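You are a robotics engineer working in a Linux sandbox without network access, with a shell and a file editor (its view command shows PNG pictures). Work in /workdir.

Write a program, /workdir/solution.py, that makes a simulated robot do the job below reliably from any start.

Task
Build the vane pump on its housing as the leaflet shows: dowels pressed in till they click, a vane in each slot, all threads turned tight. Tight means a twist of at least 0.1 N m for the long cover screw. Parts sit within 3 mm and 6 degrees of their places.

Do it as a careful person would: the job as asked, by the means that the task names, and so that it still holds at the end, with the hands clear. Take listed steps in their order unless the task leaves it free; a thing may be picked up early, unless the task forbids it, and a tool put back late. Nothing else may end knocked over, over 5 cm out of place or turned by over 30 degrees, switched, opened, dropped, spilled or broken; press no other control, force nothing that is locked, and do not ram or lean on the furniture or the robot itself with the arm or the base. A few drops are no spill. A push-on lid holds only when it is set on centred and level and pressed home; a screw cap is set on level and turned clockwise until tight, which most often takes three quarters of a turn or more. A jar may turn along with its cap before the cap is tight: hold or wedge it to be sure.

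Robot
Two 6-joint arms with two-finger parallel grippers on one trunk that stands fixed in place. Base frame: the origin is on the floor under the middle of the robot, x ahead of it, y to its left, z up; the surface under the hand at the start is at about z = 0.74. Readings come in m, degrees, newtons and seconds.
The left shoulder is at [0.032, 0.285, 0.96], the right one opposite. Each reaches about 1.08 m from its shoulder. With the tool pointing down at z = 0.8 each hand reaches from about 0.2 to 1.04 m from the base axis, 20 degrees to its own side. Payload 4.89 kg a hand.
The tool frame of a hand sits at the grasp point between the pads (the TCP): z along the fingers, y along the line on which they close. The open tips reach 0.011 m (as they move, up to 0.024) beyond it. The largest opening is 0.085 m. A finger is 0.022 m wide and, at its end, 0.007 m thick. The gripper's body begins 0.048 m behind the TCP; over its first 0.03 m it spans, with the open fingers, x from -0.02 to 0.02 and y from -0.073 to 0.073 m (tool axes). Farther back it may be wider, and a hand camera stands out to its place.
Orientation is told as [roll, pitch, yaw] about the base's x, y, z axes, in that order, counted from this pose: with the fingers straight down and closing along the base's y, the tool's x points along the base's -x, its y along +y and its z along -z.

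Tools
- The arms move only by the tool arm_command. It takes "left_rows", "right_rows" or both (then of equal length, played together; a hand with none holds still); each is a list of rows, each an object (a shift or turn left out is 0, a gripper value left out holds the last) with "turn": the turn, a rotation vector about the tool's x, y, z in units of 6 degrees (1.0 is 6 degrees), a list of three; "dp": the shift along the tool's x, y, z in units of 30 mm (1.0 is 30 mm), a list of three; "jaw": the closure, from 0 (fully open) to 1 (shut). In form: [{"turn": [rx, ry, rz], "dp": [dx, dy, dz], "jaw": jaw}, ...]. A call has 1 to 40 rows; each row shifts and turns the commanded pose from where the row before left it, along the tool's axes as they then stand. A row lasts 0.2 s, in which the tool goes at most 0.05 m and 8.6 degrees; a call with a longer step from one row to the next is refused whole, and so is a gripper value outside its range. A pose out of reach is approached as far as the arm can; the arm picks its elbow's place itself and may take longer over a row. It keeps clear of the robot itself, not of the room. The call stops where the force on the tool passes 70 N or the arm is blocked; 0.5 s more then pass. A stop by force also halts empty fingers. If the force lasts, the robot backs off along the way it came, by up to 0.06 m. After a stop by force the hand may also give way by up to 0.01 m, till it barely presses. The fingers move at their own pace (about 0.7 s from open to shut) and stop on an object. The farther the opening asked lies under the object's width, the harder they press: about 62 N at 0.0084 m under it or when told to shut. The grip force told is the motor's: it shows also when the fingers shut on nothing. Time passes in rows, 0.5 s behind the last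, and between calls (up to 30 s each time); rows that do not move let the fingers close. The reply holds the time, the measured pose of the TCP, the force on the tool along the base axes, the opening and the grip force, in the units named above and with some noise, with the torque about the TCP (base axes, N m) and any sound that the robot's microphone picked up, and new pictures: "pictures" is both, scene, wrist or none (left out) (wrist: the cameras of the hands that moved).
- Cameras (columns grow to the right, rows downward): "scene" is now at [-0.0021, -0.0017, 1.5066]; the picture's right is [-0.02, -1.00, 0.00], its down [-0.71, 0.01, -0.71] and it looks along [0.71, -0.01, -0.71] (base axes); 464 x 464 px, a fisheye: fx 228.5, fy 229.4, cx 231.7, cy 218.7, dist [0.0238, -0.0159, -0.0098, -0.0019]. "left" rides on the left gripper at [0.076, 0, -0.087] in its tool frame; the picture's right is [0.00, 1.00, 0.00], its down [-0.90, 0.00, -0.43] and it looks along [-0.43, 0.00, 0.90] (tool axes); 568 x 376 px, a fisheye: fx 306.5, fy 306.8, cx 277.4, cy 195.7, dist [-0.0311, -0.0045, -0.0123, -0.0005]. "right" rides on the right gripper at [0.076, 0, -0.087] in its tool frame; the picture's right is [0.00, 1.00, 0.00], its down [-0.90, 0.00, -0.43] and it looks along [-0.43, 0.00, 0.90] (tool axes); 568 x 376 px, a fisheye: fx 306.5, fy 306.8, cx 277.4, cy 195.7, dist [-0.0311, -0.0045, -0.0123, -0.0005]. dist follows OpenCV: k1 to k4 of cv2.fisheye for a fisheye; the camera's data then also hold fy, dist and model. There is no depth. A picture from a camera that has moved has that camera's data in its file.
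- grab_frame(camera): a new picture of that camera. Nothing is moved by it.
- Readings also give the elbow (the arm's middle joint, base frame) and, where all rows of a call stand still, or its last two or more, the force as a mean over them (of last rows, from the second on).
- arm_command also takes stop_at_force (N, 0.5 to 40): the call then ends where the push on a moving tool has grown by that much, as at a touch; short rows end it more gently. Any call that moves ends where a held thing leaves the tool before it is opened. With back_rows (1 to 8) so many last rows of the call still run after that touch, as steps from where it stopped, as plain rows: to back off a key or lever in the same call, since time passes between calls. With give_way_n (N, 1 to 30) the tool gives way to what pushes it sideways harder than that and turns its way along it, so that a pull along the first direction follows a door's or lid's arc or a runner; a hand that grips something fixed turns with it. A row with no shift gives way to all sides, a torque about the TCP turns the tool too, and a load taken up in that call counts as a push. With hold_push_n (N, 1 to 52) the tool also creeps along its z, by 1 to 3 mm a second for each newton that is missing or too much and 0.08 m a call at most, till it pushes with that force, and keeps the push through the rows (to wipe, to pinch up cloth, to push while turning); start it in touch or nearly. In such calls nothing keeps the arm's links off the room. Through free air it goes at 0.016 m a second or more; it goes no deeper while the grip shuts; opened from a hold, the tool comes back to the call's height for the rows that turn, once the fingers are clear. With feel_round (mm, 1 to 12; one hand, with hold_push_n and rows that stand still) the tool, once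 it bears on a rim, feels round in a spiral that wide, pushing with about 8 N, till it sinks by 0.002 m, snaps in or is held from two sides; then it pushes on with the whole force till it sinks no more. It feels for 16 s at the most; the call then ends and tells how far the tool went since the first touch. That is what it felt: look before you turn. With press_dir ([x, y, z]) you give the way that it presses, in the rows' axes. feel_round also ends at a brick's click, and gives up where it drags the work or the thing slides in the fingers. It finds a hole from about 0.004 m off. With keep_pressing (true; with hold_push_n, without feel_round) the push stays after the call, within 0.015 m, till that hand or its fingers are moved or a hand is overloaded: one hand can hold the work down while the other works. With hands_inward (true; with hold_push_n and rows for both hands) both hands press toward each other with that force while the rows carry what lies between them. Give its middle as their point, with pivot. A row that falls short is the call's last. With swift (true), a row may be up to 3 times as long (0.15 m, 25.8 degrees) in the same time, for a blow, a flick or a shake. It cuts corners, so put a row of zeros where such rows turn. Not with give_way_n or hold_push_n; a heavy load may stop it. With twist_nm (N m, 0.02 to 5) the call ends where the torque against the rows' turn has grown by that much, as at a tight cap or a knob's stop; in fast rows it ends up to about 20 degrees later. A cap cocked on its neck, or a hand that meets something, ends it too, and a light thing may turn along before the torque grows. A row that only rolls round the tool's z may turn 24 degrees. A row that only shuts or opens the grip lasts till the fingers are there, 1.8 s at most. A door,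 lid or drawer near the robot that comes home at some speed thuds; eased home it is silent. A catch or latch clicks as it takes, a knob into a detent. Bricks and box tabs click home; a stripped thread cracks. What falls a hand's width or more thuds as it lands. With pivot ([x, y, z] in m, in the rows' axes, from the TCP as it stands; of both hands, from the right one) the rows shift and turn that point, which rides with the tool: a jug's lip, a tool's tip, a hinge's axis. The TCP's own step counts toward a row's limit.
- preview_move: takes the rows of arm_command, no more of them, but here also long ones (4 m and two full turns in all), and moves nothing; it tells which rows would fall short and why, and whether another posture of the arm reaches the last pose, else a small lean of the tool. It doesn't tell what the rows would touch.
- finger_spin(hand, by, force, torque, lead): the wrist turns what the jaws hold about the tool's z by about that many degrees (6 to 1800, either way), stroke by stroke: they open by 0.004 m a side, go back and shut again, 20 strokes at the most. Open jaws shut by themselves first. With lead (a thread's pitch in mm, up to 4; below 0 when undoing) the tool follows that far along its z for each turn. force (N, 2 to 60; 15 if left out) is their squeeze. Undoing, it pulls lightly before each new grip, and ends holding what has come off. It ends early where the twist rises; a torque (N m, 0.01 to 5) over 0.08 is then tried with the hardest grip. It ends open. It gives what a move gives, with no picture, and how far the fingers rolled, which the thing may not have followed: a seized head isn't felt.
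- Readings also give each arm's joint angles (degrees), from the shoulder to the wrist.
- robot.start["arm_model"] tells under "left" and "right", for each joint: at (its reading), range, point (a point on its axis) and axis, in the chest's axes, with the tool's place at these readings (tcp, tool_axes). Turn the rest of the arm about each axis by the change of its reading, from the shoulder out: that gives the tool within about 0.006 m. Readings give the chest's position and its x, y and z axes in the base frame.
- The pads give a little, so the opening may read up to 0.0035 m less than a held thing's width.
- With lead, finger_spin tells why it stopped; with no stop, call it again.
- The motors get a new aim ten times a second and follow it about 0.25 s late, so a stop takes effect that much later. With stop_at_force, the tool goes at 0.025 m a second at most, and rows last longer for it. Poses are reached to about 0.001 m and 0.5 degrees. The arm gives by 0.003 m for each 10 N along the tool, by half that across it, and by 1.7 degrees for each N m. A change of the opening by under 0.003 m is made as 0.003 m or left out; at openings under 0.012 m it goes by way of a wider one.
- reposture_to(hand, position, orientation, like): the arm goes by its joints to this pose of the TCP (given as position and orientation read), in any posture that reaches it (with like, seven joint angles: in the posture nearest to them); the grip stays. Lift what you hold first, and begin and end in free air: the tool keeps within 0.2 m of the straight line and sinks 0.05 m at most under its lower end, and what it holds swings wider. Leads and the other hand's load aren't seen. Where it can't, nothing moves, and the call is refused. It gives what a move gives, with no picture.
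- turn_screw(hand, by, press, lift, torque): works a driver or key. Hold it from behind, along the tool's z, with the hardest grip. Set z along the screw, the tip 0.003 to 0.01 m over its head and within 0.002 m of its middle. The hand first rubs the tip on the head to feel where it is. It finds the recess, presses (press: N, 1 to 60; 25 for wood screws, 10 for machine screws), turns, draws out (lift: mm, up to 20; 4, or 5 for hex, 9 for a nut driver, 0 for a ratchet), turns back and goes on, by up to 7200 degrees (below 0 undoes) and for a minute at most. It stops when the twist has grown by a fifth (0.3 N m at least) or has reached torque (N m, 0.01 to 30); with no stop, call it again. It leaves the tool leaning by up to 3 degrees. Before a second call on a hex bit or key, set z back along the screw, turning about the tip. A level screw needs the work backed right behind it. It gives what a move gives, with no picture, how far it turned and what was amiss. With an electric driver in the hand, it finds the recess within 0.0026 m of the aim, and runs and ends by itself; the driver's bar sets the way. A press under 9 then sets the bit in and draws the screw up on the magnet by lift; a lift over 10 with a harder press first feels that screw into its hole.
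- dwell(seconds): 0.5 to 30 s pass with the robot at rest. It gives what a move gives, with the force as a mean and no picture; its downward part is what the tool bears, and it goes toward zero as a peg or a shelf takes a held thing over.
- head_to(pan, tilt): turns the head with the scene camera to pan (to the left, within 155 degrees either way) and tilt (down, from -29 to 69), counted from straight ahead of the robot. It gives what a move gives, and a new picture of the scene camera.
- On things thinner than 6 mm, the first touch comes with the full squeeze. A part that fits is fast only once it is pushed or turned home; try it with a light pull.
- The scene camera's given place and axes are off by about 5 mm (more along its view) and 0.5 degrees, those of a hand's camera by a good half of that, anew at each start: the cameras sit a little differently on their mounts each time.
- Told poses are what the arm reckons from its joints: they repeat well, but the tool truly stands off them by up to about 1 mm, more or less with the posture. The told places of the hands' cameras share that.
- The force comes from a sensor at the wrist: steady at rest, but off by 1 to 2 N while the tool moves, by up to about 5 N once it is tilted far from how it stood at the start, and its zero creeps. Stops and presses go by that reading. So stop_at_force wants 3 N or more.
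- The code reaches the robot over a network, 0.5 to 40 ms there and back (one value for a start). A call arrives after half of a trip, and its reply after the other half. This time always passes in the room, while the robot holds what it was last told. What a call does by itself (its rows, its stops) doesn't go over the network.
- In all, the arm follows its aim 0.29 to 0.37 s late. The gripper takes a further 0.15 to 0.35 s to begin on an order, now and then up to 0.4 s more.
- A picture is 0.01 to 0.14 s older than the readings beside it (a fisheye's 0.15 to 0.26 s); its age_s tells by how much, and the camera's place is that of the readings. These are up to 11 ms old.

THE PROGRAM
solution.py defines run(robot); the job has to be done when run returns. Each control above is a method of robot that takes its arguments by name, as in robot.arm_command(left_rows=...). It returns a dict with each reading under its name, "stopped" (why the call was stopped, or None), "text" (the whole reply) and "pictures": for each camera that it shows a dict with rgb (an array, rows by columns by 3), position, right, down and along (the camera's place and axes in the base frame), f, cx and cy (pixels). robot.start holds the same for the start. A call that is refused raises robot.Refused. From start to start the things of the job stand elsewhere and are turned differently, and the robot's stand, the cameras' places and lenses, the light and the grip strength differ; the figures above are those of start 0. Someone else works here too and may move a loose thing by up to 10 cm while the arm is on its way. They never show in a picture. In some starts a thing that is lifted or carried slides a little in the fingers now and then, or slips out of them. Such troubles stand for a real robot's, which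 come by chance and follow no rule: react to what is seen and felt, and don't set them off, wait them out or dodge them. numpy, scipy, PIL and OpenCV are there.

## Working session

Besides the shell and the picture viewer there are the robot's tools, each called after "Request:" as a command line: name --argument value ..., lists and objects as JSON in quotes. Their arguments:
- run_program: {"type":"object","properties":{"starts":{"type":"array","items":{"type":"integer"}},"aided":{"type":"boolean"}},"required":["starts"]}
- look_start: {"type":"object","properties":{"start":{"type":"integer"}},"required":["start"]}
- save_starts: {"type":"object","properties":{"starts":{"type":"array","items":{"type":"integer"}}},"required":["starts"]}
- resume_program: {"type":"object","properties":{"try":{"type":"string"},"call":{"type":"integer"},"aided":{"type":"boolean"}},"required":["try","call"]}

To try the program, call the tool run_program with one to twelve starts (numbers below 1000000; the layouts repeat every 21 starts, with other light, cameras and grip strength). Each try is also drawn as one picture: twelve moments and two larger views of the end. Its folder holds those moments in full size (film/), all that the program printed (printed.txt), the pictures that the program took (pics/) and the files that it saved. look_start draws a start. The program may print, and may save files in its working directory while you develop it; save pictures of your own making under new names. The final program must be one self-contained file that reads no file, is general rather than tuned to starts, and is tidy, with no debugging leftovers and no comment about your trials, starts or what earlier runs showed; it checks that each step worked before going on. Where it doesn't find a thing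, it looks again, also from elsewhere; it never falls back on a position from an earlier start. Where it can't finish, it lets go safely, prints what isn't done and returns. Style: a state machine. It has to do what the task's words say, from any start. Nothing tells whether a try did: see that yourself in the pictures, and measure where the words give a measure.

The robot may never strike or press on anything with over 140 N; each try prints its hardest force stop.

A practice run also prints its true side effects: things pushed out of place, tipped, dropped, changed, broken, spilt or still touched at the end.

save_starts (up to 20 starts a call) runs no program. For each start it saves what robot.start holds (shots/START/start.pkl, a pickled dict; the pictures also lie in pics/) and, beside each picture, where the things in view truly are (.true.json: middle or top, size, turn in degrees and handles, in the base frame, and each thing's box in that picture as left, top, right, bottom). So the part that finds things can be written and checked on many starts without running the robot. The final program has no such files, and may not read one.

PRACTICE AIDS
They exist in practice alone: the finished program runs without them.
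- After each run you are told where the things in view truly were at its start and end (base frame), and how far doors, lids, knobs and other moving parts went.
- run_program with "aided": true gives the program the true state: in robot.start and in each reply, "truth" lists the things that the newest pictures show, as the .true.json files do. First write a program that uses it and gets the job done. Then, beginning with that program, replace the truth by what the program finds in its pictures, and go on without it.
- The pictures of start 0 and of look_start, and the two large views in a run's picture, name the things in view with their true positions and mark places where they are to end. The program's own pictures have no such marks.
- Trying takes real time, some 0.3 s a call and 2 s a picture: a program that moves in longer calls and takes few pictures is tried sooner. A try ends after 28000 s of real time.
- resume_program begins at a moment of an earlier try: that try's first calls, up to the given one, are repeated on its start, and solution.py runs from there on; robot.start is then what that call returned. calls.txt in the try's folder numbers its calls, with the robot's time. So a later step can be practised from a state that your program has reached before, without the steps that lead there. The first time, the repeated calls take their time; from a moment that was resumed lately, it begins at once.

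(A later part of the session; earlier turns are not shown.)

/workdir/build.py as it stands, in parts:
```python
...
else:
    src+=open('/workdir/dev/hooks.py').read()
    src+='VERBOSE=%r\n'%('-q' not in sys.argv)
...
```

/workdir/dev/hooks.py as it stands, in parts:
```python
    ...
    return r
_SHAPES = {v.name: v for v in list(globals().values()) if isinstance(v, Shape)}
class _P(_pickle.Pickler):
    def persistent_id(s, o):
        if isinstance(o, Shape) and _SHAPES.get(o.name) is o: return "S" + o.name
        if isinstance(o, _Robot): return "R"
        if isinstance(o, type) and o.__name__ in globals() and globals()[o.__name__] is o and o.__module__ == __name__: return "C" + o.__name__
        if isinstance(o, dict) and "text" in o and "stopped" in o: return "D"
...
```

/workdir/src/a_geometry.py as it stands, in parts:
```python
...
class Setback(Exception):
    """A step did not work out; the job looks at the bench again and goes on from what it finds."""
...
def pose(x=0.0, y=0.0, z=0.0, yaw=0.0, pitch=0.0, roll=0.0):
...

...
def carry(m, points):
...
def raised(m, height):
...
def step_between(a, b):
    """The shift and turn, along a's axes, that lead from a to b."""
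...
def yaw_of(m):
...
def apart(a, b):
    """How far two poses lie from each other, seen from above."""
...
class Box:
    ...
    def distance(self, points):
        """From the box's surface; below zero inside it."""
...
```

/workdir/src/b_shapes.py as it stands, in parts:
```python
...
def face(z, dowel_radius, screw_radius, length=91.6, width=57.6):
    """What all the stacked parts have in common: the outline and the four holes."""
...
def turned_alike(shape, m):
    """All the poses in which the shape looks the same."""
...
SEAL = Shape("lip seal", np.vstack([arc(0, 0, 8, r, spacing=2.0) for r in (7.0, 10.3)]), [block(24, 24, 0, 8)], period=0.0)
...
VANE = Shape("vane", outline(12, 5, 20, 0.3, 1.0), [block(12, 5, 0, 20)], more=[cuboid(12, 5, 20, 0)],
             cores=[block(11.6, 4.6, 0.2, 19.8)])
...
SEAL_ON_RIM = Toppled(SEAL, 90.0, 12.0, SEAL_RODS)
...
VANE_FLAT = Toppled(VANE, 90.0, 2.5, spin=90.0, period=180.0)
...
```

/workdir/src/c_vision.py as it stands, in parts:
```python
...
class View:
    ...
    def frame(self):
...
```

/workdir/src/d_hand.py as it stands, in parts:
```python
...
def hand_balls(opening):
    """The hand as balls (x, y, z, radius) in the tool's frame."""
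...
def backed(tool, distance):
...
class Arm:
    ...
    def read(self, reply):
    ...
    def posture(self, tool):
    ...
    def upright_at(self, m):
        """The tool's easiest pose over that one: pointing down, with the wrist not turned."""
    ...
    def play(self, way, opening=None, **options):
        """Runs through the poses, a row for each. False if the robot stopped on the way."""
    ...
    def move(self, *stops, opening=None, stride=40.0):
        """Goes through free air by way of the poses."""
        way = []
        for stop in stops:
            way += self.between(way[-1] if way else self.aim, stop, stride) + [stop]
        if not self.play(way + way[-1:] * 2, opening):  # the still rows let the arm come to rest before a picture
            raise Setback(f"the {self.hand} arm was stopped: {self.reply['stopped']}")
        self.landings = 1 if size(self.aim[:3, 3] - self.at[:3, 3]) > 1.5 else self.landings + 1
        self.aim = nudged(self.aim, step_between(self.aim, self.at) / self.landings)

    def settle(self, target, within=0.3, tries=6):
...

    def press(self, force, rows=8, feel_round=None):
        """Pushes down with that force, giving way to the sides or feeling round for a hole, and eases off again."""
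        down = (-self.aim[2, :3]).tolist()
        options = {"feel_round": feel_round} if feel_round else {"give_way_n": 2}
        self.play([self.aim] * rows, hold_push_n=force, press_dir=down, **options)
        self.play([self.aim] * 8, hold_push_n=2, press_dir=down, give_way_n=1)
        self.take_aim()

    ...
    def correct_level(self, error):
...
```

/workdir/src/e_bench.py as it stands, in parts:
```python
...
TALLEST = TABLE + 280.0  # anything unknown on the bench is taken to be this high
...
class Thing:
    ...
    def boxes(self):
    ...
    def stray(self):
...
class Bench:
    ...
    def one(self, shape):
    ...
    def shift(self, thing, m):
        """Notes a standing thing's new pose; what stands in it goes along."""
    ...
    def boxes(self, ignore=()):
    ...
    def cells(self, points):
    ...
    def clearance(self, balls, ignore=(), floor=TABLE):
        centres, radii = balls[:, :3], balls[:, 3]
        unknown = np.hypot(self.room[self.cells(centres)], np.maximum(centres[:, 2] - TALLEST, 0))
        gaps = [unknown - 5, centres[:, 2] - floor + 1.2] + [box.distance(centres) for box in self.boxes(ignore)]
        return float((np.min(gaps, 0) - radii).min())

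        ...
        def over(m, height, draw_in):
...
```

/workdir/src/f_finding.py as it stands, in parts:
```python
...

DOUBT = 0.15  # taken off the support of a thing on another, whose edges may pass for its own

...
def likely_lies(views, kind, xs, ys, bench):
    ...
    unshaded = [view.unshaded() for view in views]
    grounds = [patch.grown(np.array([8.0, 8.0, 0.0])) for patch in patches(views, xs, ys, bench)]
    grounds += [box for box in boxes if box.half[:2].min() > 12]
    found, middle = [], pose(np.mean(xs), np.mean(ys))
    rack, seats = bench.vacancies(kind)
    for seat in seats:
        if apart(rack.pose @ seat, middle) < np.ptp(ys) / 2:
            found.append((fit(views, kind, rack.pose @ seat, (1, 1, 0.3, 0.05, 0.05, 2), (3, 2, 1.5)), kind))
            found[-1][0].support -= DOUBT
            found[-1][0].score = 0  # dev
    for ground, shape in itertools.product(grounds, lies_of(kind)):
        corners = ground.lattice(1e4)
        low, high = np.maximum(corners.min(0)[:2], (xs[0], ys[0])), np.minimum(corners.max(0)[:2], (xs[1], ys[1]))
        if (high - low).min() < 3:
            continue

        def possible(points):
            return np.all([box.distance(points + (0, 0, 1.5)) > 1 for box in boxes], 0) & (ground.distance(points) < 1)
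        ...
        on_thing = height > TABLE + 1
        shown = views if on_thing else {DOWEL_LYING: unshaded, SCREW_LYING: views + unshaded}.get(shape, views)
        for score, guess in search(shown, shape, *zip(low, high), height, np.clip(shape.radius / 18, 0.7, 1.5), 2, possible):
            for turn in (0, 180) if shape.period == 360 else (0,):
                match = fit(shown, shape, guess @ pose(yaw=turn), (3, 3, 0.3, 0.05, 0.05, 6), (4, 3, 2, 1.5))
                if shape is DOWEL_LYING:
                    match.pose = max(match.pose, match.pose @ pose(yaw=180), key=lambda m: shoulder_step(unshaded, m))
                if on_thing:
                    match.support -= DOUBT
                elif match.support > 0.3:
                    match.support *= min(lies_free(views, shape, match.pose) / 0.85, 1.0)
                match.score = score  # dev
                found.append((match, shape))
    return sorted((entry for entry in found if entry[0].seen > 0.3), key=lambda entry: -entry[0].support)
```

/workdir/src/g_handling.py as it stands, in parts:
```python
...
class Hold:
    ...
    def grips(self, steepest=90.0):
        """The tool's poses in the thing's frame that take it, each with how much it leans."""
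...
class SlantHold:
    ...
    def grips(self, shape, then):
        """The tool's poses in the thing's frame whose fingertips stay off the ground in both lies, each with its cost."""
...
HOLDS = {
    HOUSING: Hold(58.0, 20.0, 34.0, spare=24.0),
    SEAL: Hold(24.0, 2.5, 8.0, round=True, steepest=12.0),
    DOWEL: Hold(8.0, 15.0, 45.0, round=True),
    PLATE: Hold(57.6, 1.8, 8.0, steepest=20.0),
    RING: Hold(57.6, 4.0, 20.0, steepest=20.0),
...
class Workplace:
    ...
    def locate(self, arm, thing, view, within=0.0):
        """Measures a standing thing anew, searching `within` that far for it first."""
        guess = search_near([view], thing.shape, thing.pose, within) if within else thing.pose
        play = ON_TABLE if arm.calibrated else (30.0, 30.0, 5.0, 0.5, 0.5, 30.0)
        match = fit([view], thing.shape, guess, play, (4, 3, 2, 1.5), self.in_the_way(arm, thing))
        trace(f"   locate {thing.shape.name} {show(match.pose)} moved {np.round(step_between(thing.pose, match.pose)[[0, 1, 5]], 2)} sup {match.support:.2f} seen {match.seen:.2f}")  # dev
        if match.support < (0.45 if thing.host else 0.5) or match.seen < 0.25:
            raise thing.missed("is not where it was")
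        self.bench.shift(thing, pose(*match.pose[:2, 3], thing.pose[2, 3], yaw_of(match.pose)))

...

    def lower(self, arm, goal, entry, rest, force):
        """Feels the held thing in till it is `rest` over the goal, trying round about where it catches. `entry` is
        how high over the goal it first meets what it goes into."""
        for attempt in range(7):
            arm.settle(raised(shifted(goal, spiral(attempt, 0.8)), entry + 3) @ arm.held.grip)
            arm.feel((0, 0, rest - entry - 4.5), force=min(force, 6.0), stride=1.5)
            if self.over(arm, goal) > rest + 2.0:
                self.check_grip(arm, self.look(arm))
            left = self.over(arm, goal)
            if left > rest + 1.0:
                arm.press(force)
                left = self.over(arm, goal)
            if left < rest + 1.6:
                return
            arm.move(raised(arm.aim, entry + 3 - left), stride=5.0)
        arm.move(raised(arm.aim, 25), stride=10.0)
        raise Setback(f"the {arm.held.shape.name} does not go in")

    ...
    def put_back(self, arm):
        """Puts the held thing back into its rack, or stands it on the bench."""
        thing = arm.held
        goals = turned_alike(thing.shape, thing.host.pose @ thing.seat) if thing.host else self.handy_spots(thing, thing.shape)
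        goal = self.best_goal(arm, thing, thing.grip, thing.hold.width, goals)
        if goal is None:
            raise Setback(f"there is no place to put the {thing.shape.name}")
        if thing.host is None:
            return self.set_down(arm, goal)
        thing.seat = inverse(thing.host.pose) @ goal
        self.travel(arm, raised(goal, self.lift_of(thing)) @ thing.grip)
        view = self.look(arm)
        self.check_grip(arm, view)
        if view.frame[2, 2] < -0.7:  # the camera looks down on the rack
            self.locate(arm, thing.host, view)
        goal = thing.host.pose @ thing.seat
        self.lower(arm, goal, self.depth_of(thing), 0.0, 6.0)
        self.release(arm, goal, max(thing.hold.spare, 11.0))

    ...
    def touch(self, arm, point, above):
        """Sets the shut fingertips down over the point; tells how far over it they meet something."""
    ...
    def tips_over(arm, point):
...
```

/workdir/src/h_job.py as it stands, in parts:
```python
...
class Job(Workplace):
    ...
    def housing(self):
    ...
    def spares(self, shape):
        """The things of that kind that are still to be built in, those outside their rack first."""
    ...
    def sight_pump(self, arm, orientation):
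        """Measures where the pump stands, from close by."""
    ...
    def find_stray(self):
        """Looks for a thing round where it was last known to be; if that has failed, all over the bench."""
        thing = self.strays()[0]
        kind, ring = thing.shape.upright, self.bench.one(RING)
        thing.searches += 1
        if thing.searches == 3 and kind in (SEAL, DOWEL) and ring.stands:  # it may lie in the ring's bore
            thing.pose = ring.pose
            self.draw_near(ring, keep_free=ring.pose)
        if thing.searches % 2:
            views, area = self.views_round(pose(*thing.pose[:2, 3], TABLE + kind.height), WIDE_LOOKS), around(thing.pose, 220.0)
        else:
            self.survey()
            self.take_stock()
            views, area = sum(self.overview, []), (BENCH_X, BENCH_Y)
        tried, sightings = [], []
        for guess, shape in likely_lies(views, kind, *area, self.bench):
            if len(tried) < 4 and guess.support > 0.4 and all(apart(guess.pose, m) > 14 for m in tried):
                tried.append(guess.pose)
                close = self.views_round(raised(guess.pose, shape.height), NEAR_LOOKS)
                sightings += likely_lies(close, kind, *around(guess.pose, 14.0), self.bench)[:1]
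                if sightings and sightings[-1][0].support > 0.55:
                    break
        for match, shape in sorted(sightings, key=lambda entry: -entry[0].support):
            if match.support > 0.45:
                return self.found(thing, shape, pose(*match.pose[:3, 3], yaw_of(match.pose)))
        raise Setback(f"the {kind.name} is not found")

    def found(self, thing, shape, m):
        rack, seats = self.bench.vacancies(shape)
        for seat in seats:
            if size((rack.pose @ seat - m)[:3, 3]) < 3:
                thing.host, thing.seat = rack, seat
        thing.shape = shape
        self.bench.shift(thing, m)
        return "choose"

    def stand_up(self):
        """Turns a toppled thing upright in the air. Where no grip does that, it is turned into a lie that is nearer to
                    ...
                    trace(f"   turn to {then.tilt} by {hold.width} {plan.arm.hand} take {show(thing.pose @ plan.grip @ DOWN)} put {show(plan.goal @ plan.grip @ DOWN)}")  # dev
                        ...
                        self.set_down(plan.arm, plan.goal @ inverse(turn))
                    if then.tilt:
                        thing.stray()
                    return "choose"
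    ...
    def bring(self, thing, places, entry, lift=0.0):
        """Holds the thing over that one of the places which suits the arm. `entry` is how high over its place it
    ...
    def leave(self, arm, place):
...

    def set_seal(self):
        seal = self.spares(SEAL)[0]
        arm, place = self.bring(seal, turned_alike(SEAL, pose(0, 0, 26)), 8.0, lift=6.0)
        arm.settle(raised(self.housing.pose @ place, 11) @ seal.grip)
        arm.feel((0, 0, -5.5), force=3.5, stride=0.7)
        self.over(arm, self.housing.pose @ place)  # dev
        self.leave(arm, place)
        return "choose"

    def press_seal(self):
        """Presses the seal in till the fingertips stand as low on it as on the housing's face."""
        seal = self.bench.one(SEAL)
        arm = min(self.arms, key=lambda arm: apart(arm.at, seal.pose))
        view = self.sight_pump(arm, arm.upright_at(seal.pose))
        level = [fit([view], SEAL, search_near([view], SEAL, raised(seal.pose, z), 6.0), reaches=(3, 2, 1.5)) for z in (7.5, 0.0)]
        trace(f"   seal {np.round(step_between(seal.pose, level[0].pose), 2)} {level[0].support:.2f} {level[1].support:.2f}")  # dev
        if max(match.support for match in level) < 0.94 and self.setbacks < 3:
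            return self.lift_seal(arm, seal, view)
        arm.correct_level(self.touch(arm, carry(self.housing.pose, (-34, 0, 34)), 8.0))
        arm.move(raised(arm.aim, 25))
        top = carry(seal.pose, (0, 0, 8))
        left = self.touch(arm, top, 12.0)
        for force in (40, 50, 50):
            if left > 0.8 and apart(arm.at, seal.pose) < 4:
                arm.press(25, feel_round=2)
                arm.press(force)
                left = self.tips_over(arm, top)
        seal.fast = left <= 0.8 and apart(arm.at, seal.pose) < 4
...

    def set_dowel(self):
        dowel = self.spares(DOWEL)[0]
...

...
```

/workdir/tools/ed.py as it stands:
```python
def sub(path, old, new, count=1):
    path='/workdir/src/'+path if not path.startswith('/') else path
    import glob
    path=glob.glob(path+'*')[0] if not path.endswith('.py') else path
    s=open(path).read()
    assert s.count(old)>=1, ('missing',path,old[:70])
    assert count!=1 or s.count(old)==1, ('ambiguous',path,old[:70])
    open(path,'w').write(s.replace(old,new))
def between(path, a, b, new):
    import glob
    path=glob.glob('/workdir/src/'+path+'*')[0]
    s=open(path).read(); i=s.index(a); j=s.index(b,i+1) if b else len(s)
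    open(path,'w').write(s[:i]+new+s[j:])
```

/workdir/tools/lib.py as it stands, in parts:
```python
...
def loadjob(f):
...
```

```bash
cd /workdir; sed -n 322,346p runs/041_start19/log.txt | cut -c1-200; sed -n 362,369p runs/041_start19/log.txt | cut -c1-200; cd tools; cat > t32.py <<'E'
from lies import *
j=loadjob(sorted(glob.glob('/workdir/runs/041_start19/snap_0674*stand_up.pkl'))[0])
for t in j.bench.things:
    if t.host is None: print(t.shape.name, np.round(t.pose[:3,3]), round(yaw_of(t.pose)), t.stands)
th=next(t for t in j.bench.things if t.shape.tilt); sh=th.shape
for then in (VANE,sh):
    gs=list(HOLDS[sh].grips(sh,then)); print(then.name,len(gs))
    for th.pose in turned_alike(sh,th.pose):
      for arm in j.arms:
        ok=[(g,c) for g,c in gs if arm.posture(th.pose@g).possible]
        def cl(g,ign=[th]):
            take=th.pose@g; way=[take,raised(take,25),raised(take,45),backed(take,70)]
            hand=hand_balls(20); 
            return round(j.bench.clearance(np.vstack([np.c_[carry(m,hand[:,:3]),hand[:,3]] for m in way]),ign),1), round(j.bench.clearance(np.vstack([arm.posture(m).balls for m in way]),ign),1)
        print(arm.hand,len(ok),sorted([cl(g) for g,c in ok],reverse=True)[:3])
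E
OMP_NUM_THREADS=1 python t32.py
```

```text
 505 #304 == stand_up  t=953 cpu=102
 505 #304 == set_vane  t=953 cpu=104
 505 #304    plan right take (876.7 -229.8 781.5 y-0.0 l0.0) put (655.8 -130.8 829.5 y-31.0 l0.0)
 507 #305    locate vane rack (860.1 -269.7 740.0 y90.2 l0.0) moved [ 0.05 -0.4   0.18] sup 1.00 seen 1.00
 509 #306    locate vane (879.4 -229.9 744.0 y179.9 l0.0) moved [ 0.52  0.24 -0.26] sup 0.93 seen 0.54
 510 #306    settle 0 miss 0.36 [-0.26  0.2  -0.19  0.   -0.1   0.01]
 512 #306    gripped vane opening 4.8 52.6 N off [ 0.34  0.    0.21  0.   -0.1   0.  ] F [ 0.4 -0.6  1.6]
 515 #307    pump [0.04 0.16 0.62] sup 0.94 seen 0.77
 515 #314    in hand vane 0.0 0.00 of [0. 0. 0. 0. 0. 0. 0.]
 515 #315    rotor [ 0.   -0.18 -0.   -0.    0.   -0.34] 0.98
 517 #322    in hand vane 12.0 0.08 of [0.   0.   0.   0.   0.   0.59 0.67]
 518 #322    settle 0 miss 0.27 [ 0.08 -0.16 -0.7  -0.    0.2   0.23]
 519 #322    over [ 0.23 -0.05  9.49 -0.   -0.2  -0.23] F [ 0.  -0.5  1.3] open 4.8
 519 #322    over [ 0.23 -0.05  9.49 -0.   -0.2  -0.23] F [ 0.  -0.5  1.3] open 4.8
 522 #322 == stand_up  t=979 cpu=104
 522 #322 == set_vane  t=979 cpu=106
 522 #322    plan right take (877.1 -269.7 781.5 y0.2 l0.0) put (670.8 -158.2 829.5 y89.2 l0.0)
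 524 #323    locate vane rack (860.0 -269.6 740.0 y90.1 l0.0) moved [ 0.14  0.05 -0.12] sup 1.00 seen 1.00
 526 #324    locate vane (879.3 -269.8 744.0 y-179.7 l0.0) moved [0.77 0.22 0.29] sup 0.93 seen 0.54
 526 #324 -- SLIDE vane 4.5
 527 #324    settle 0 miss 0.27 [ 0.26 -0.09 -0.09  0.   -0.    0.15]
 529 #324       [arm_command] stopped in row 1 (right hand): the force on the tool passed its limit at 70 N (the readings are from after the stop); the commanded pose is now the measured one 
 529 #324    gripped vane opening 0.0 46.1 N off [ 0.36 -0.    0.31  0.   -0.    0.  ] F [-1.5 -0.2  6.4]
 531 #324 !! set_vane: the vane is not between the fingers
 531 #324 == recover  t=992 cpu=106
 558 #329 == set_vane  t=1026 cpu=124
 558 #329    plan right take (882.3 -269.8 781.5 y0.3 l0.0) put (685.3 -149.5 829.5 y-31.1 l0.0)
 560 #330    locate vane rack (860.3 -269.4 740.0 y90.0 l0.0) moved [ 0.2  -0.22 -0.05] sup 1.00 seen 1.00
 562 #331    locate vane (879.9 -269.8 744.0 y1.5 l0.0) moved [-0.38 -0.4   1.51] sup 0.94 seen 0.55
 562 #331 -- SLIDE vane 4.5
 563 #331    settle 0 miss 0.52 [-0.31 -0.5  -0.59 -0.1   0.1  -0.19]
 565 #331    gripped vane opening 0.0 45.6 N off [-0.4  -0.   -0.69 -0.    0.   -0.  ] F [-0.3 -0.5  4. ]
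 567 #331 !! set_vane: the vane is not between the fingers
housing [ 670. -140.  740.] 90 True
cover [841.  41. 740.] 150 True
dowel rack [870. 220. 740.] 90 True
vane rack [ 860. -270.  740.] 90 True
toppled vane [ 855. -289.  751.] 9 True
screw rack [ 870. -398.  740.] 90 True
driver's stand [ 849. -518.  740.] 0 TrueTraceback (most recent call last):
  File "/workdir/tools/t32.py", line 7, in <module>
    gs=list(HOLDS[sh].grips(sh,then)); print(then.name,len(gs))
            ~~~~~^^^^
KeyError: Toppled(name='toppled vane', face=array([[ 1.00000000e+01,  5.18181818e+00,  5.00000000e+00,
        -4.93038066e-32, -1.00000000e+00,  0.00000000e+00],
       [ 1.00000000e+01,  4.14545455e+00,  5.00000000e+00,
        -4.93038066e-32, -1.00000000e+00,  0.00000000e+00],
       [ 1.00000000e+01,  3.10909091e+00,  5.00000000e+00,
        -4.93038066e-32, -1.00000000e+00,  0.00000000e+00],
       [ 1.00000000e+01,  2.07272727e+00,  5.00000000e+00,
        -4.93038066e-32, -1.00000000e+00,  0.00000000e+00],
       [ 1.00000000e+01,  1.03636364e+00,  5.00000000e+00,
        -4.93038066e-32, -1.00000000e+00,  0.00000000e+00],
       [ 1.00000000e+01,  5.55111512e-16,  5.00000000e+00,
        -4.93038066e-32, -1.00000000e+00,  0.00000000e+00],
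       [ 1.00000000e+01, -1.03636364e+00,  5.00000000e+00,
        -4.93038066e-32, -1.00000000e+00,  0.00000000e+00],
       [ 1.00000000e+01, -2.07272727e+00,  5.00000000e+00,
        -4.93038066e-32, -1.00000000e+00,  0.00000000e+00],
       [ 1.00000000e+01, -3.10909091e+00,  5.00000000e+00,
        -4.93038066e-32, -1.00000000e+00,  0.00000000e+00],
       [ 1.00000000e+01, -4.14545455e+00,  5.00000000e+00,
        -4.93038066e-32, -1.00000000e+00,  0.00000000e+00],
       [ 1.00000000e+01, -5.18181818e+00,  5.00000000e+00,
        -4.93038066e-32, -1.00000000e+00,  0.00000000e+00],
       [ 1.00000000e+01, -5.18181818e+00,  0.00000000e+00,
         7.64964280e-32,  1.00000000e+00,  0.00000000e+00],
       [ 1.00000000e+01, -4.14545455e+00,  0.00000000e+00,
         7.64964280e-32,  1.00000000e+00,  0.00000000e+00],
       [ 1.00000000e+01, -3.10909091e+00,  0.00000000e+00,
         7.64964280e-32,  1.00000000e+00,  0.00000000e+00],
       [ 1.00000000e+01, -2.07272727e+00,  0.00000000e+00,
         7.64964280e-32,  1.00000000e+00,  0.00000000e+00],
       [ 1.00000000e+01, -1.03636364e+00,  0.00000000e+00,
         7.64964280e-32,  1.00000000e+00,  0.00000000e+00],
       [ 1.00000000e+01, -8.61273212e-16,  0.00000000e+00,
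         7.64964280e-32,  1.00000000e+00,  0.00000000e+00],
       [ 1.00000000e+01,  1.03636364e+00,  0.00000000e+00,
         7.64964280e-32,  1.00000000e+00,  0.00000000e+00],
       [ 1.00000000e+01,  2.07272727e+00,  0.00000000e+00,
         7.64964280e-32,  1.00000000e+00,  0.00000000e+00],
       [ 1.00000000e+01,  3.10909091e+00,  0.00000000e+00,
         7.64964280e-32,  1.00000000e+00,  0.00000000e+00],
       [ 1.00000000e+01,  4.14545455e+00,  0.00000000e+00,
         7.64964280e-32,  1.00000000e+00,  0.00000000e+00],
       [ 1.00000000e+01,  5.18181818e+00,  0.00000000e+00,
         7.64964280e-32,  1.00000000e+00,  0.00000000e+00],
       [-9.23076923e+00, -6.00000000e+00,  0.00000000e+00,
         1.00000000e+00,  0.00000000e+00,  0.00000000e+00],
       [-7.69230769e+00, -6.00000000e+00,  0.00000000e+00,
         1.00000000e+00,  0.00000000e+00,  0.00000000e+00],
       [-6.15384615e+00, -6.00000000e+00,  0.00000000e+00,
         1.00000000e+00,  0.00000000e+00,  0.00000000e+00],
       [-4.61538462e+00, -6.00000000e+00,  0.00000000e+00,
         1.00000000e+00,  0.00000000e+00,  0.00000000e+00],
       [-3.07692308e+00, -6.00000000e+00,  0.00000000e+00,
         1.00000000e+00,  0.00000000e+00,  0.00000000e+00],
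       [-1.53846154e+00, -6.00000000e+00,  0.00000000e+00,
         1.00000000e+00,  0.00000000e+00,  0.00000000e+00],
       [ 0.00000000e+00, -6.00000000e+00,  0.00000000e+00,
         1.00000000e+00,  0.00000000e+00,  0.00000000e+00],
       [ 1.53846154e+00, -6.00000000e+00,  0.00000000e+00,
         1.00000000e+00,  0.00000000e+00,  0.00000000e+00],
       [ 3.07692308e+00, -6.00000000e+00,  0.00000000e+00,
         1.00000000e+00,  0.00000000e+00,  0.00000000e+00],
       [ 4.61538462e+00, -6.00000000e+00,  0.00000000e+00,
         1.00000000e+00,  0.00000000e+00,  0.00000000e+00],
       [ 6.15384615e+00, -6.00000000e+00,  0.00000000e+00,
         1.00000000e+00,  0.00000000e+00,  0.00000000e+00],
       [ 7.69230769e+00, -6.00000000e+00,  0.00000000e+00,
         1.00000000e+00,  0.00000000e+00,  0.00000000e+00],
       [ 9.23076923e+00, -6.00000000e+00,  0.00000000e+00,
         1.00000000e+00,  0.00000000e+00,  0.00000000e+00],
       [-9.23076923e+00, -6.00000000e+00,  5.00000000e+00,
         1.00000000e+00,  0.00000000e+00,  0.00000000e+00],
       [-7.69230769e+00, -6.00000000e+00,  5.00000000e+00,
         1.00000000e+00,  0.00000000e+00,  0.00000000e+00],
       [-6.15384615e+00, -6.00000000e+00,  5.00000000e+00,
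         1.00000000e+00,  0.00000000e+00,  0.00000000e+00],
       [-4.61538462e+00, -6.00000000e+00,  5.00000000e+00,
         1.00000000e+00,  0.00000000e+00,  0.00000000e+00],
       [-3.07692308e+00, -6.00000000e+00,  5.00000000e+00,
         1.00000000e+00,  0.00000000e+00,  0.00000000e+00],
       [-1.53846154e+00, -6.00000000e+00,  5.00000000e+00,
         1.00000000e+00,  0.00000000e+00,  0.00000000e+00],
       [ 0.00000000e+00, -6.00000000e+00,  5.00000000e+00,
         1.00000000e+00,  0.00000000e+00,  0.00000000e+00],
       [ 1.53846154e+00, -6.00000000e+00,  5.00000000e+00,
         1.00000000e+00,  0.00000000e+00,  0.00000000e+00],
       [ 3.07692308e+00, -6.00000000e+00,  5.00000000e+00,
         1.00000000e+00,  0.00000000e+00,  0.00000000e+00],
       [ 4.61538462e+00, -6.00000000e+00,  5.00000000e+00,
         1.00000000e+00,  0.00000000e+00,  0.00000000e+00],
       [ 6.15384615e+00, -6.00000000e+00,  5.00000000e+00,
         1.00000000e+00,  0.00000000e+00,  0.00000000e+00],
       [ 7.69230769e+00, -6.00000000e+00,  5.00000000e+00,
         1.00000000e+00,  0.00000000e+00,  0.00000000e+00],
       [ 9.23076923e+00, -6.00000000e+00,  5.00000000e+00,
         1.00000000e+00,  0.00000000e+00,  0.00000000e+00],
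       [-9.23076923e+00,  6.00000000e+00,  0.00000000e+00,
         1.00000000e+00,  0.00000000e+00,  0.00000000e+00],
       [-7.69230769e+00,  6.00000000e+00,  0.00000000e+00,
         1.00000000e+00,  0.00000000e+00,  0.00000000e+00],
       [-6.15384615e+00,  6.00000000e+00,  0.00000000e+00,
         1.00000000e+00,  0.00000000e+00,  0.00000000e+00],
       [-4.61538462e+00,  6.00000000e+00,  0.00000000e+00,
         1.00000000e+00,  0.00000000e+00,  0.00000000e+00],
       [-3.07692308e+00,  6.00000000e+00,  0.00000000e+00,
         1.00000000e+00,  0.00000000e+00,  0.00000000e+00],
       [-1.53846154e+00,  6.00000000e+00,  0.00000000e+00,
         1.00000000e+00,  0.00000000e+00,  0.00000000e+00],
       [ 0.00000000e+00,  6.00000000e+00,  0.00000000e+00,
         1.00000000e+00,  0.00000000e+00,  0.00000000e+00],
       [ 1.53846154e+00,  6.00000000e+00,  0.00000000e+00,
         1.00000000e+00,  0.00000000e+00,  0.00000000e+00],
       [ 3.07692308e+00,  6.00000000e+00,  0.00000000e+00,
         1.00000000e+00,  0.00000000e+00,  0.00000000e+00],
       [ 4.61538462e+00,  6.00000000e+00,  0.00000000e+00,
         1.00000000e+00,  0.00000000e+00,  0.00000000e+00],
       [ 6.15384615e+00,  6.00000000e+00,  0.00000000e+00,
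         1.00000000e+00,  0.00000000e+00,  0.00000000e+00],
       [ 7.69230769e+00,  6.00000000e+00,  0.00000000e+00,
         1.00000000e+00,  0.00000000e+00,  0.00000000e+00],
       [ 9.23076923e+00,  6.00000000e+00,  0.00000000e+00,
         1.00000000e+00,  0.00000000e+00,  0.00000000e+00],
       [-9.23076923e+00,  6.00000000e+00,  5.00000000e+00,
         1.00000000e+00,  0.00000000e+00,  0.00000000e+00],
       [-7.69230769e+00,  6.00000000e+00,  5.00000000e+00,
         1.00000000e+00,  0.00000000e+00,  0.00000000e+00],
       [-6.15384615e+00,  6.00000000e+00,  5.00000000e+00,
         1.00000000e+00,  0.00000000e+00,  0.00000000e+00],
       [-4.61538462e+00,  6.00000000e+00,  5.00000000e+00,
         1.00000000e+00,  0.00000000e+00,  0.00000000e+00],
       [-3.07692308e+00,  6.00000000e+00,  5.00000000e+00,
         1.00000000e+00,  0.00000000e+00,  0.00000000e+00],
       [-1.53846154e+00,  6.00000000e+00,  5.00000000e+00,
         1.00000000e+00,  0.00000000e+00,  0.00000000e+00],
       [ 0.00000000e+00,  6.00000000e+00,  5.00000000e+00,
         1.00000000e+00,  0.00000000e+00,  0.00000000e+00],
       [ 1.53846154e+00,  6.00000000e+00,  5.00000000e+00,
         1.00000000e+00,  0.00000000e+00,  0.00000000e+00],
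       [ 3.07692308e+00,  6.00000000e+00,  5.00000000e+00,
         1.00000000e+00,  0.00000000e+00,  0.00000000e+00],
       [ 4.61538462e+00,  6.00000000e+00,  5.00000000e+00,
         1.00000000e+00,  0.00000000e+00,  0.00000000e+00],
       [ 6.15384615e+00,  6.00000000e+00,  5.00000000e+00,
         1.00000000e+00,  0.00000000e+00,  0.00000000e+00],
       [ 7.69230769e+00,  6.00000000e+00,  5.00000000e+00,
         1.00000000e+00,  0.00000000e+00,  0.00000000e+00],
       [ 9.23076923e+00,  6.00000000e+00,  5.00000000e+00,
         1.00000000e+00,  0.00000000e+00,  0.00000000e+00],
       [-1.00000000e+01,  5.18181818e+00,  5.00000000e+00,
        -4.93038066e-32, -1.00000000e+00,  0.00000000e+00],
       [-1.00000000e+01,  4.14545455e+00,  5.00000000e+00,
        -4.93038066e-32, -1.00000000e+00,  0.00000000e+00],
       [-1.00000000e+01,  3.10909091e+00,  5.00000000e+00,
        -4.93038066e-32, -1.00000000e+00,  0.00000000e+00],
       [-1.00000000e+01,  2.07272727e+00,  5.00000000e+00,
        -4.93038066e-32, -1.00000000e+00,  0.00000000e+00],
       [-1.00000000e+01,  1.03636364e+00,  5.00000000e+00,
        -4.93038066e-32, -1.00000000e+00,  0.00000000e+00],
       [-1.00000000e+01,  5.55111512e-16,  5.00000000e+00,
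        -4.93038066e-32, -1.00000000e+00,  0.00000000e+00],
       [-1.00000000e+01, -1.03636364e+00,  5.00000000e+00,
        -4.93038066e-32, -1.00000000e+00,  0.00000000e+00],
       [-1.00000000e+01, -2.07272727e+00,  5.00000000e+00,
        -4.93038066e-32, -1.00000000e+00,  0.00000000e+00],
       [-1.00000000e+01, -3.10909091e+00,  5.00000000e+00,
        -4.93038066e-32, -1.00000000e+00,  0.00000000e+00],
       [-1.00000000e+01, -4.14545455e+00,  5.00000000e+00,
        -4.93038066e-32, -1.00000000e+00,  0.00000000e+00],
       [-1.00000000e+01, -5.18181818e+00,  5.00000000e+00,
        -4.93038066e-32, -1.00000000e+00,  0.00000000e+00],
       [-1.00000000e+01, -5.18181818e+00,  0.00000000e+00,
         7.64964280e-32,  1.00000000e+00,  0.00000000e+00],
       [-1.00000000e+01, -4.14545455e+00,  0.00000000e+00,
         7.64964280e-32,  1.00000000e+00,  0.00000000e+00],
       [-1.00000000e+01, -3.10909091e+00,  0.00000000e+00,
         7.64964280e-32,  1.00000000e+00,  0.00000000e+00],
       [-1.00000000e+01, -2.07272727e+00,  0.00000000e+00,
         7.64964280e-32,  1.00000000e+00,  0.00000000e+00],
       [-1.00000000e+01, -1.03636364e+00,  0.00000000e+00,
         7.64964280e-32,  1.00000000e+00,  0.00000000e+00],
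       [-1.00000000e+01, -8.61273212e-16,  0.00000000e+00,
         7.64964280e-32,  1.00000000e+00,  0.00000000e+00],
       [-1.00000000e+01,  1.03636364e+00,  0.00000000e+00,
         7.64964280e-32,  1.00000000e+00,  0.00000000e+00],
       [-1.00000000e+01,  2.07272727e+00,  0.00000000e+00,
         7.64964280e-32,  1.00000000e+00,  0.00000000e+00],
       [-1.00000000e+01,  3.10909091e+00,  0.00000000e+00,
         7.64964280e-32,  1.00000000e+00,  0.00000000e+00],
       [-1.00000000e+01,  4.14545455e+00,  0.00000000e+00,
         7.64964280e-32,  1.00000000e+00,  0.00000000e+00],
       [-1.00000000e+01,  5.18181818e+00,  0.00000000e+00,
         7.64964280e-32,  1.00000000e+00,  0.00000000e+00]]), solids=[Box(frame=array([[ 4.93038066e-32, -2.22044605e-16,  1.00000000e+00,
         0.00000000e+00],
       [ 1.00000000e+00,  2.22044605e-16,  0.00000000e+00,
         0.00000000e+00],
       [-2.22044605e-16,  1.00000000e+00,  2.22044605e-16,
         2.50000000e+00],
       [ 0.00000000e+00,  0.00000000e+00,  0.00000000e+00,
         1.00000000e+00]]), half=array([ 6. ,  2.5, 10. ]))], period=180.0, more=[], rods=[], cores=[Box(frame=array([[ 4.93038066e-32, -2.22044605e-16,  1.00000000e+00,
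         0.00000000e+00],
       [ 1.00000000e+00,  2.22044605e-16,  0.00000000e+00,
         0.00000000e+00],
       [-2.22044605e-16,  1.00000000e+00,  2.22044605e-16,
         2.50000000e+00],
       [ 0.00000000e+00,  0.00000000e+00,  0.00000000e+00,
         1.00000000e+00]]), half=array([5.8, 2.3, 9.8]))])
```

```bash
cd /workdir/tools; cat > /tmp/e.py <<'E'
import sys; sys.path.insert(0,'/workdir/tools')
from ed import *
sub('e_','''        centres, radii = balls[:, :3], balls[:, 3]
        unknown = np.hypot(self.room[self.cells(centres)], np.maximum(centres[:, 2] - TALLEST, 0))
        gaps = [unknown - 5, centres[:, 2] - floor + 1.2] + [box.distance(centres) for box in self.boxes(ignore)]
''','''        centres, radii = balls[:, :3] + (0, 0, 1.2), balls[:, 3]  # fingertips may skim what a thing lies on
        unknown = np.hypot(self.room[self.cells(centres)], np.maximum(centres[:, 2] - TALLEST, 0))
        gaps = [unknown - 5, centres[:, 2] - floor] + [box.distance(centres) for box in self.boxes(ignore)]
''')
sub('d_','''        if not self.play(way + way[-1:] * 2, opening):  # the still rows let the arm come to rest before a picture
            raise Setback(f"the {self.hand} arm was stopped: {self.reply['stopped']}")
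''','''        if not self.play(way + way[-1:] * 2, opening):  # the still rows let the arm come to rest before a picture
            if "left the tool" in self.reply["stopped"]:  # late word of a loss that is already known
                return self.move(*stops, opening=opening, stride=stride)
            raise Setback(f"the {self.hand} arm was stopped: {self.reply['stopped']}")
''')
sub('g_','''        if view.frame[2, 2] < -0.7:  # the camera looks down on the rack
            self.locate(arm, thing.host, view)
''','''        if view.frame[2, 2] < -0.7:  # the camera looks down on the rack
            with contextlib.suppress(Setback):
                self.locate(arm, thing.host, view)
''')
sub('g_','''        if match.support < (0.45 if thing.host else 0.5) or match.seen < 0.25:
''','''        least = 0.57 if thing.shape is SEAL else 0.45 if thing.host else 0.5  # a seal's underside looks half like its face
        if match.support < least or match.seen < 0.25:
''')
sub('g_','def lower(self, arm, goal, entry, rest, force):','def lower(self, arm, goal, entry, rest, force, feel_round=None):')
sub('g_','''                arm.press(force)
                left = self.over(arm, goal)
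            if left < rest + 1.6:''','''                arm.press(force, feel_round)
                left = self.over(arm, goal)
            if left < rest + 1.6:''')
sub('d_','def press(self, force, rows=8, feel_round=None):','def press(self, force, feel_round=None):')
sub('d_','self.play([self.aim] * rows, hold_push_n=force','self.play([self.aim] * 8, hold_push_n=force')
between('h_','    def set_seal(self):','    def set_dowel(self):','''    def set_seal(self):
        """Starts the seal in its bore while it is still held, since it would tip if it were let go on the rim."""
        arm, place = self.bring(self.spares(SEAL)[0], turned_alike(SEAL, pose(0, 0, 26)), 8.0, lift=6.0)
        self.lower(arm, self.housing.pose @ place, 8.0, 5.2, 10.0, feel_round=2)
        self.leave(arm, place)
        return "choose"

    def press_seal(self):
        """Presses the seal in till the fingertips stand as low on it as on the housing's face."""
        seal = self.bench.one(SEAL)
        arm = min(self.arms, key=lambda arm: apart(arm.at, seal.pose))
        self.sight_pump(arm, arm.upright_at(seal.pose))
        arm.correct_level(self.touch(arm, carry(self.housing.pose, (-34, 0, 34)), 8.0))
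        arm.move(raised(arm.aim, 25))
        top = carry(seal.pose, (0, 0, 8))
        left = self.touch(arm, top, 12.0)
        for force in (35, 50, 50):
            if left > 0.8 and apart(arm.at, seal.pose) < 4:
                arm.press(force)
                left = self.tips_over(arm, top)
        seal.fast = left <= 0.8 and apart(arm.at, seal.pose) < 4
        arm.move(raised(arm.aim, 40))
        if not seal.fast:
            raise Setback("the lip seal does not go home")
        return "choose"

''')
sub('h_','''        thing.shape = shape
        self.bench.shift(thing, m)
        return "choose"
''','''        if shape is thing.shape is SEAL_ON_RIM and abs(step_between(thing.pose, m)[5]) > 90:
            m = m @ pose(yaw=180)  # its face hardly shows, but it is known how it was laid
        thing.shape, thing.misses = shape, 1
        self.bench.shift(thing, m)
        return "choose"
''')
sub('h_','''                    if then.tilt:
                        thing.stray()''','''                    if then.tilt or then is SEAL:
                        thing.stray()''')
sub('f_','DOUBT = 0.15  # taken off the support of a thing on another, whose edges may pass for its own',
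 'DOUBT_IN_RACK, DOUBT_ON_TOP = 0.12, 0.21  # taken off the support where other edges may pass for the thing\'s own')
sub('f_','found[-1][0].support -= DOUBT\n','found[-1][0].support -= DOUBT_IN_RACK\n')
sub('f_','match.support -= DOUBT\n','match.support -= DOUBT_ON_TOP\n')
sub('h_','guess.support > 0.4 and','guess.support > 0.35 and')
E
python /tmp/e.py; cd /workdir; python - <<'E'
s=open('dev/hooks.py').read()
s=s.replace('_SHAPES = {v.name: v for v in','def _sn(v): return v.name + ("%.0f/%.0f" % (v.tilt, v.height) if v.tilt else "")\n_SHAPES = {_sn(v): v for v in')
s=s.replace('_SHAPES.get(o.name) is o: return "S" + o.name','_SHAPES.get(_sn(o)) is o: return "S" + _sn(o)')
open('dev/hooks.py','w').write(s)
E
grep -n "_SHAPES\|SHAPES" tools/lib.py tools/dbg.py | cut -c1-200; grep -n "found the ground\|LIES\|tip_reach" tools/lib.py | head -3; cat tools/lib.py | cut -c1-200 | head -30
```

```text
import glob,pickle,time,sys
trace=lambda *a,**k: None
_src=''.join(open(f).read() for f in sorted(glob.glob('/workdir/src/[a-y]_*.py')))
exec(compile(_src,'lib','exec'),globals())
CAM_IN_TOOL=np.eye(4); CAM_IN_TOOL[:3,:3]=np.array([[0,1,0],[-.9043,0,-.427],[-.427,0,.9043]]).T; CAM_IN_TOOL[:3,3]=76,0,-87
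def loadview(f,mount=None,opening=85.2):
    r=pickle.load(open(f,'rb')); p=list(r['pictures'].values())[0]
    v=View(p,told_place(p),np.zeros(6) if mount is None else mount,[])
    v.tool=v.told@inverse(CAM_IN_TOOL); v.screens=[b.at(v.tool) for b in fingers(opening,2.0)]
    v.truth=r.get('truth'); return v
def overlay(v,items,S=2,crop=None,flip=True):
    im=cv2.resize(v.rgb.clip(0,255).astype(np.uint8)[:,:,::-1],None,fx=S,fy=S,interpolation=cv2.INTER_CUBIC)
    allq=[]
    for shape,m in items:
        P=carry(m,shape.seen_from(carry(inverse(m),v.frame[:3,3]))[:,:3]); ok=v.sees(P,[c.at(m) for c in shape.cores]); q=v.pixels(P); allq.append(q)
        for p,o in zip(q,ok):
            if np.abs(p).max()<2000: cv2.circle(im,tuple(np.round(((p+.5)*S-.5)*16).astype(int)),13,(0,0,255) if o else (255,0,255),-1,cv2.LINE_AA,4)
    if crop:
        c=np.vstack(allq).mean(0)*S; w,h=crop
        x0=int(np.clip(c[0]-w/2,0,im.shape[1]-w)); y0=int(np.clip(c[1]-h/2,0,im.shape[0]-h)); im=im[y0:y0+h,x0:x0+w]
    return im[::-1,::-1].copy() if flip else im
def tile(ims,cols,out):
    ims=list(ims)
    while len(ims)%cols: ims.append(ims[0]*0)
    cv2.imwrite(out,np.vstack([np.hstack(ims[i:i+cols]) for i in range(0,len(ims),cols)]))
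def show(m): return '(%.1f %.1f %.1f y%.1f l%.1f)'%(*m[:3,3],yaw_of(m),lean_of(m))

def loadjob(f):
    G=globals(); SH={v.name:v for v in G.values() if isinstance(v,Shape)}
    class U(pickle.Unpickler):
```

```bash
cd /workdir/tools; python - <<'E'
s=open('lib.py').read()
s=s.replace("SH={v.name:v for v in G.values() if isinstance(v,Shape)}","SH={v.name+('%.0f/%.0f'%(v.tilt,v.height) if v.tilt else ''):v for v in G.values() if isinstance(v,Shape)}")
open('lib.py','w').write(s)
s=open('t32.py').read()
s=s.replace("sh=th.shape","sh=th.shape=VANE_FLAT")
open('t32.py','w').write(s)
E
OMP_NUM_THREADS=1 python t32.py 2>&1 | tail -10 | cut -c1-200; OMP_NUM_THREADS=1 python t28.py near vane 2>&1 | cut -c1-130 | tail -24
```

```text
vane 16
left 0 []
right 0 []
left 0 []
right 8 [(0.9, 84.1), (0.9, 66.3), (0.9, 48.1)]
toppled vane 140
left 0 []
right 48 [(1.1, 100.2), (1.1, 94.4), (1.1, 57.2)]
left 0 []
right 47 [(1.1, 94.4), (1.1, 88.7), (1.1, 57.2)]
10:4  z753 t90  v3 *^90 d1.5 y-1 0.56 | ^90 d6.7 y-6 0.31 | ^90 d13.1 y-2 0.17
10:8  z753 t90  v3 *^90 d1.6 y0 0.67 | ^0 d15.4 y7 0.32 | ^90 d6.3 y0 0.32
10:12 z756 t49  v3 ^90 d7.5 y-1 0.23 | ^0 d9.6 y3 0.09 | ^90 d14.6 y-0 0.08
10:14 z750 t0   v3 *0 d0.8 y-1 0.92 | 90 d5.1 y-1 0.54 | 0 d4.7 y-0 0.39
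12:4  z742 t90  v3 *90 d0.8 y-2 0.82 | 90 d5.4 y2 0.35 | 90 d6.7 y2 0.29
12:8  z742 t90  v3 *90 d0.7 y0 0.83 | 90 d6.1 y0 0.39 | 0 d10.9 y-2 0.34
12:12 z742 t90  v3 *90 d0.6 y1 0.89 | 90 d5.1 y1 0.47 | 0 d10.8 y1 0.43
12:18 z754 t0   v3 ^90 d8.3 y0 0.25 | ^0 d7.9 y0 0.17 | *^0 d0.5 y1 0.12
 2:4  z742 t90  v3 *90 d1.0 y-0 0.80 | 0 d11.3 y-1 0.40 | 90 d5.2 y1 0.34
 2:8  z742 t90  v3 *90 d0.7 y0 0.81 | 90 d6.1 y-0 0.31 | 0 d11.0 y-7 0.23
 2:12 z742 t90  v3 *90 d1.1 y-0 0.62 | 0 d10.8 y2 0.44 | 90 d6.2 y-2 0.34
 2:18 z746 t90  v3 *90 d0.2 y1 0.86 | 0 d5.9 y11 0.39 | 90 d4.4 y-1 0.33
 4:4  z742 t90  v3 *90 d0.7 y0 0.80 | 90 d5.6 y1 0.37 | 90 d5.3 y-1 0.35
 4:8  z750 t0   v3 *0 d0.5 y-1 0.88 | 90 d5.8 y-2 0.47 | 0 d4.5 y-1 0.36
 4:12 z742 t90  v3 *90 d0.7 y1 0.85 | 90 d5.2 y0 0.34 | 0 d10.8 y3 0.29
 4:18 z757 t90  v3 *^90 d0.9 y9 0.66 | ^0 d6.3 y8 0.32 | ^90 d5.9 y7 0.28
 6:4  z757 t90  v3 *^90 d1.1 y-11 0.50 | ^0 d6.9 y-15 0.36 | ^0 d7.7 y-15 0.33
 6:8  z750 t0   v3 *0 d0.4 y-1 0.87 | 90 d5.5 y-4 0.44 | 0 d4.1 y-7 0.35
 6:12 z742 t90  v3 *90 d0.8 y1 0.72 | 90 d5.3 y-1 0.40 | 0 d10.5 y2 0.33
 6:16 z753 t90  v3 *^90 d1.4 y-0 0.53 | ^90 d19.0 y0 0.38 | ^0 d19.1 y0 0.34
 8:4  z742 t90  v3 *90 d0.7 y-0 0.88 | 90 d5.3 y-0 0.50 | 0 d10.7 y1 0.49
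 8:8  z746 t90  v3 *90 d0.7 y-0 0.85 | 0 d6.6 y0 0.39 | 0 d6.6 y-0 0.34
 8:12 z742 t90  v3 *90 d0.5 y0 0.79 | 0 d11.0 y-2 0.39 | 90 d4.9 y4 0.39
 8:16 z746 t68  v3 90 d14.7 y-1 0.76 | 90 d3.5 y-2 0.66 | 90 d14.8 y-19 0.27
```

```bash
cd /workdir; ./build.py dev
```

```text
(no output)
```

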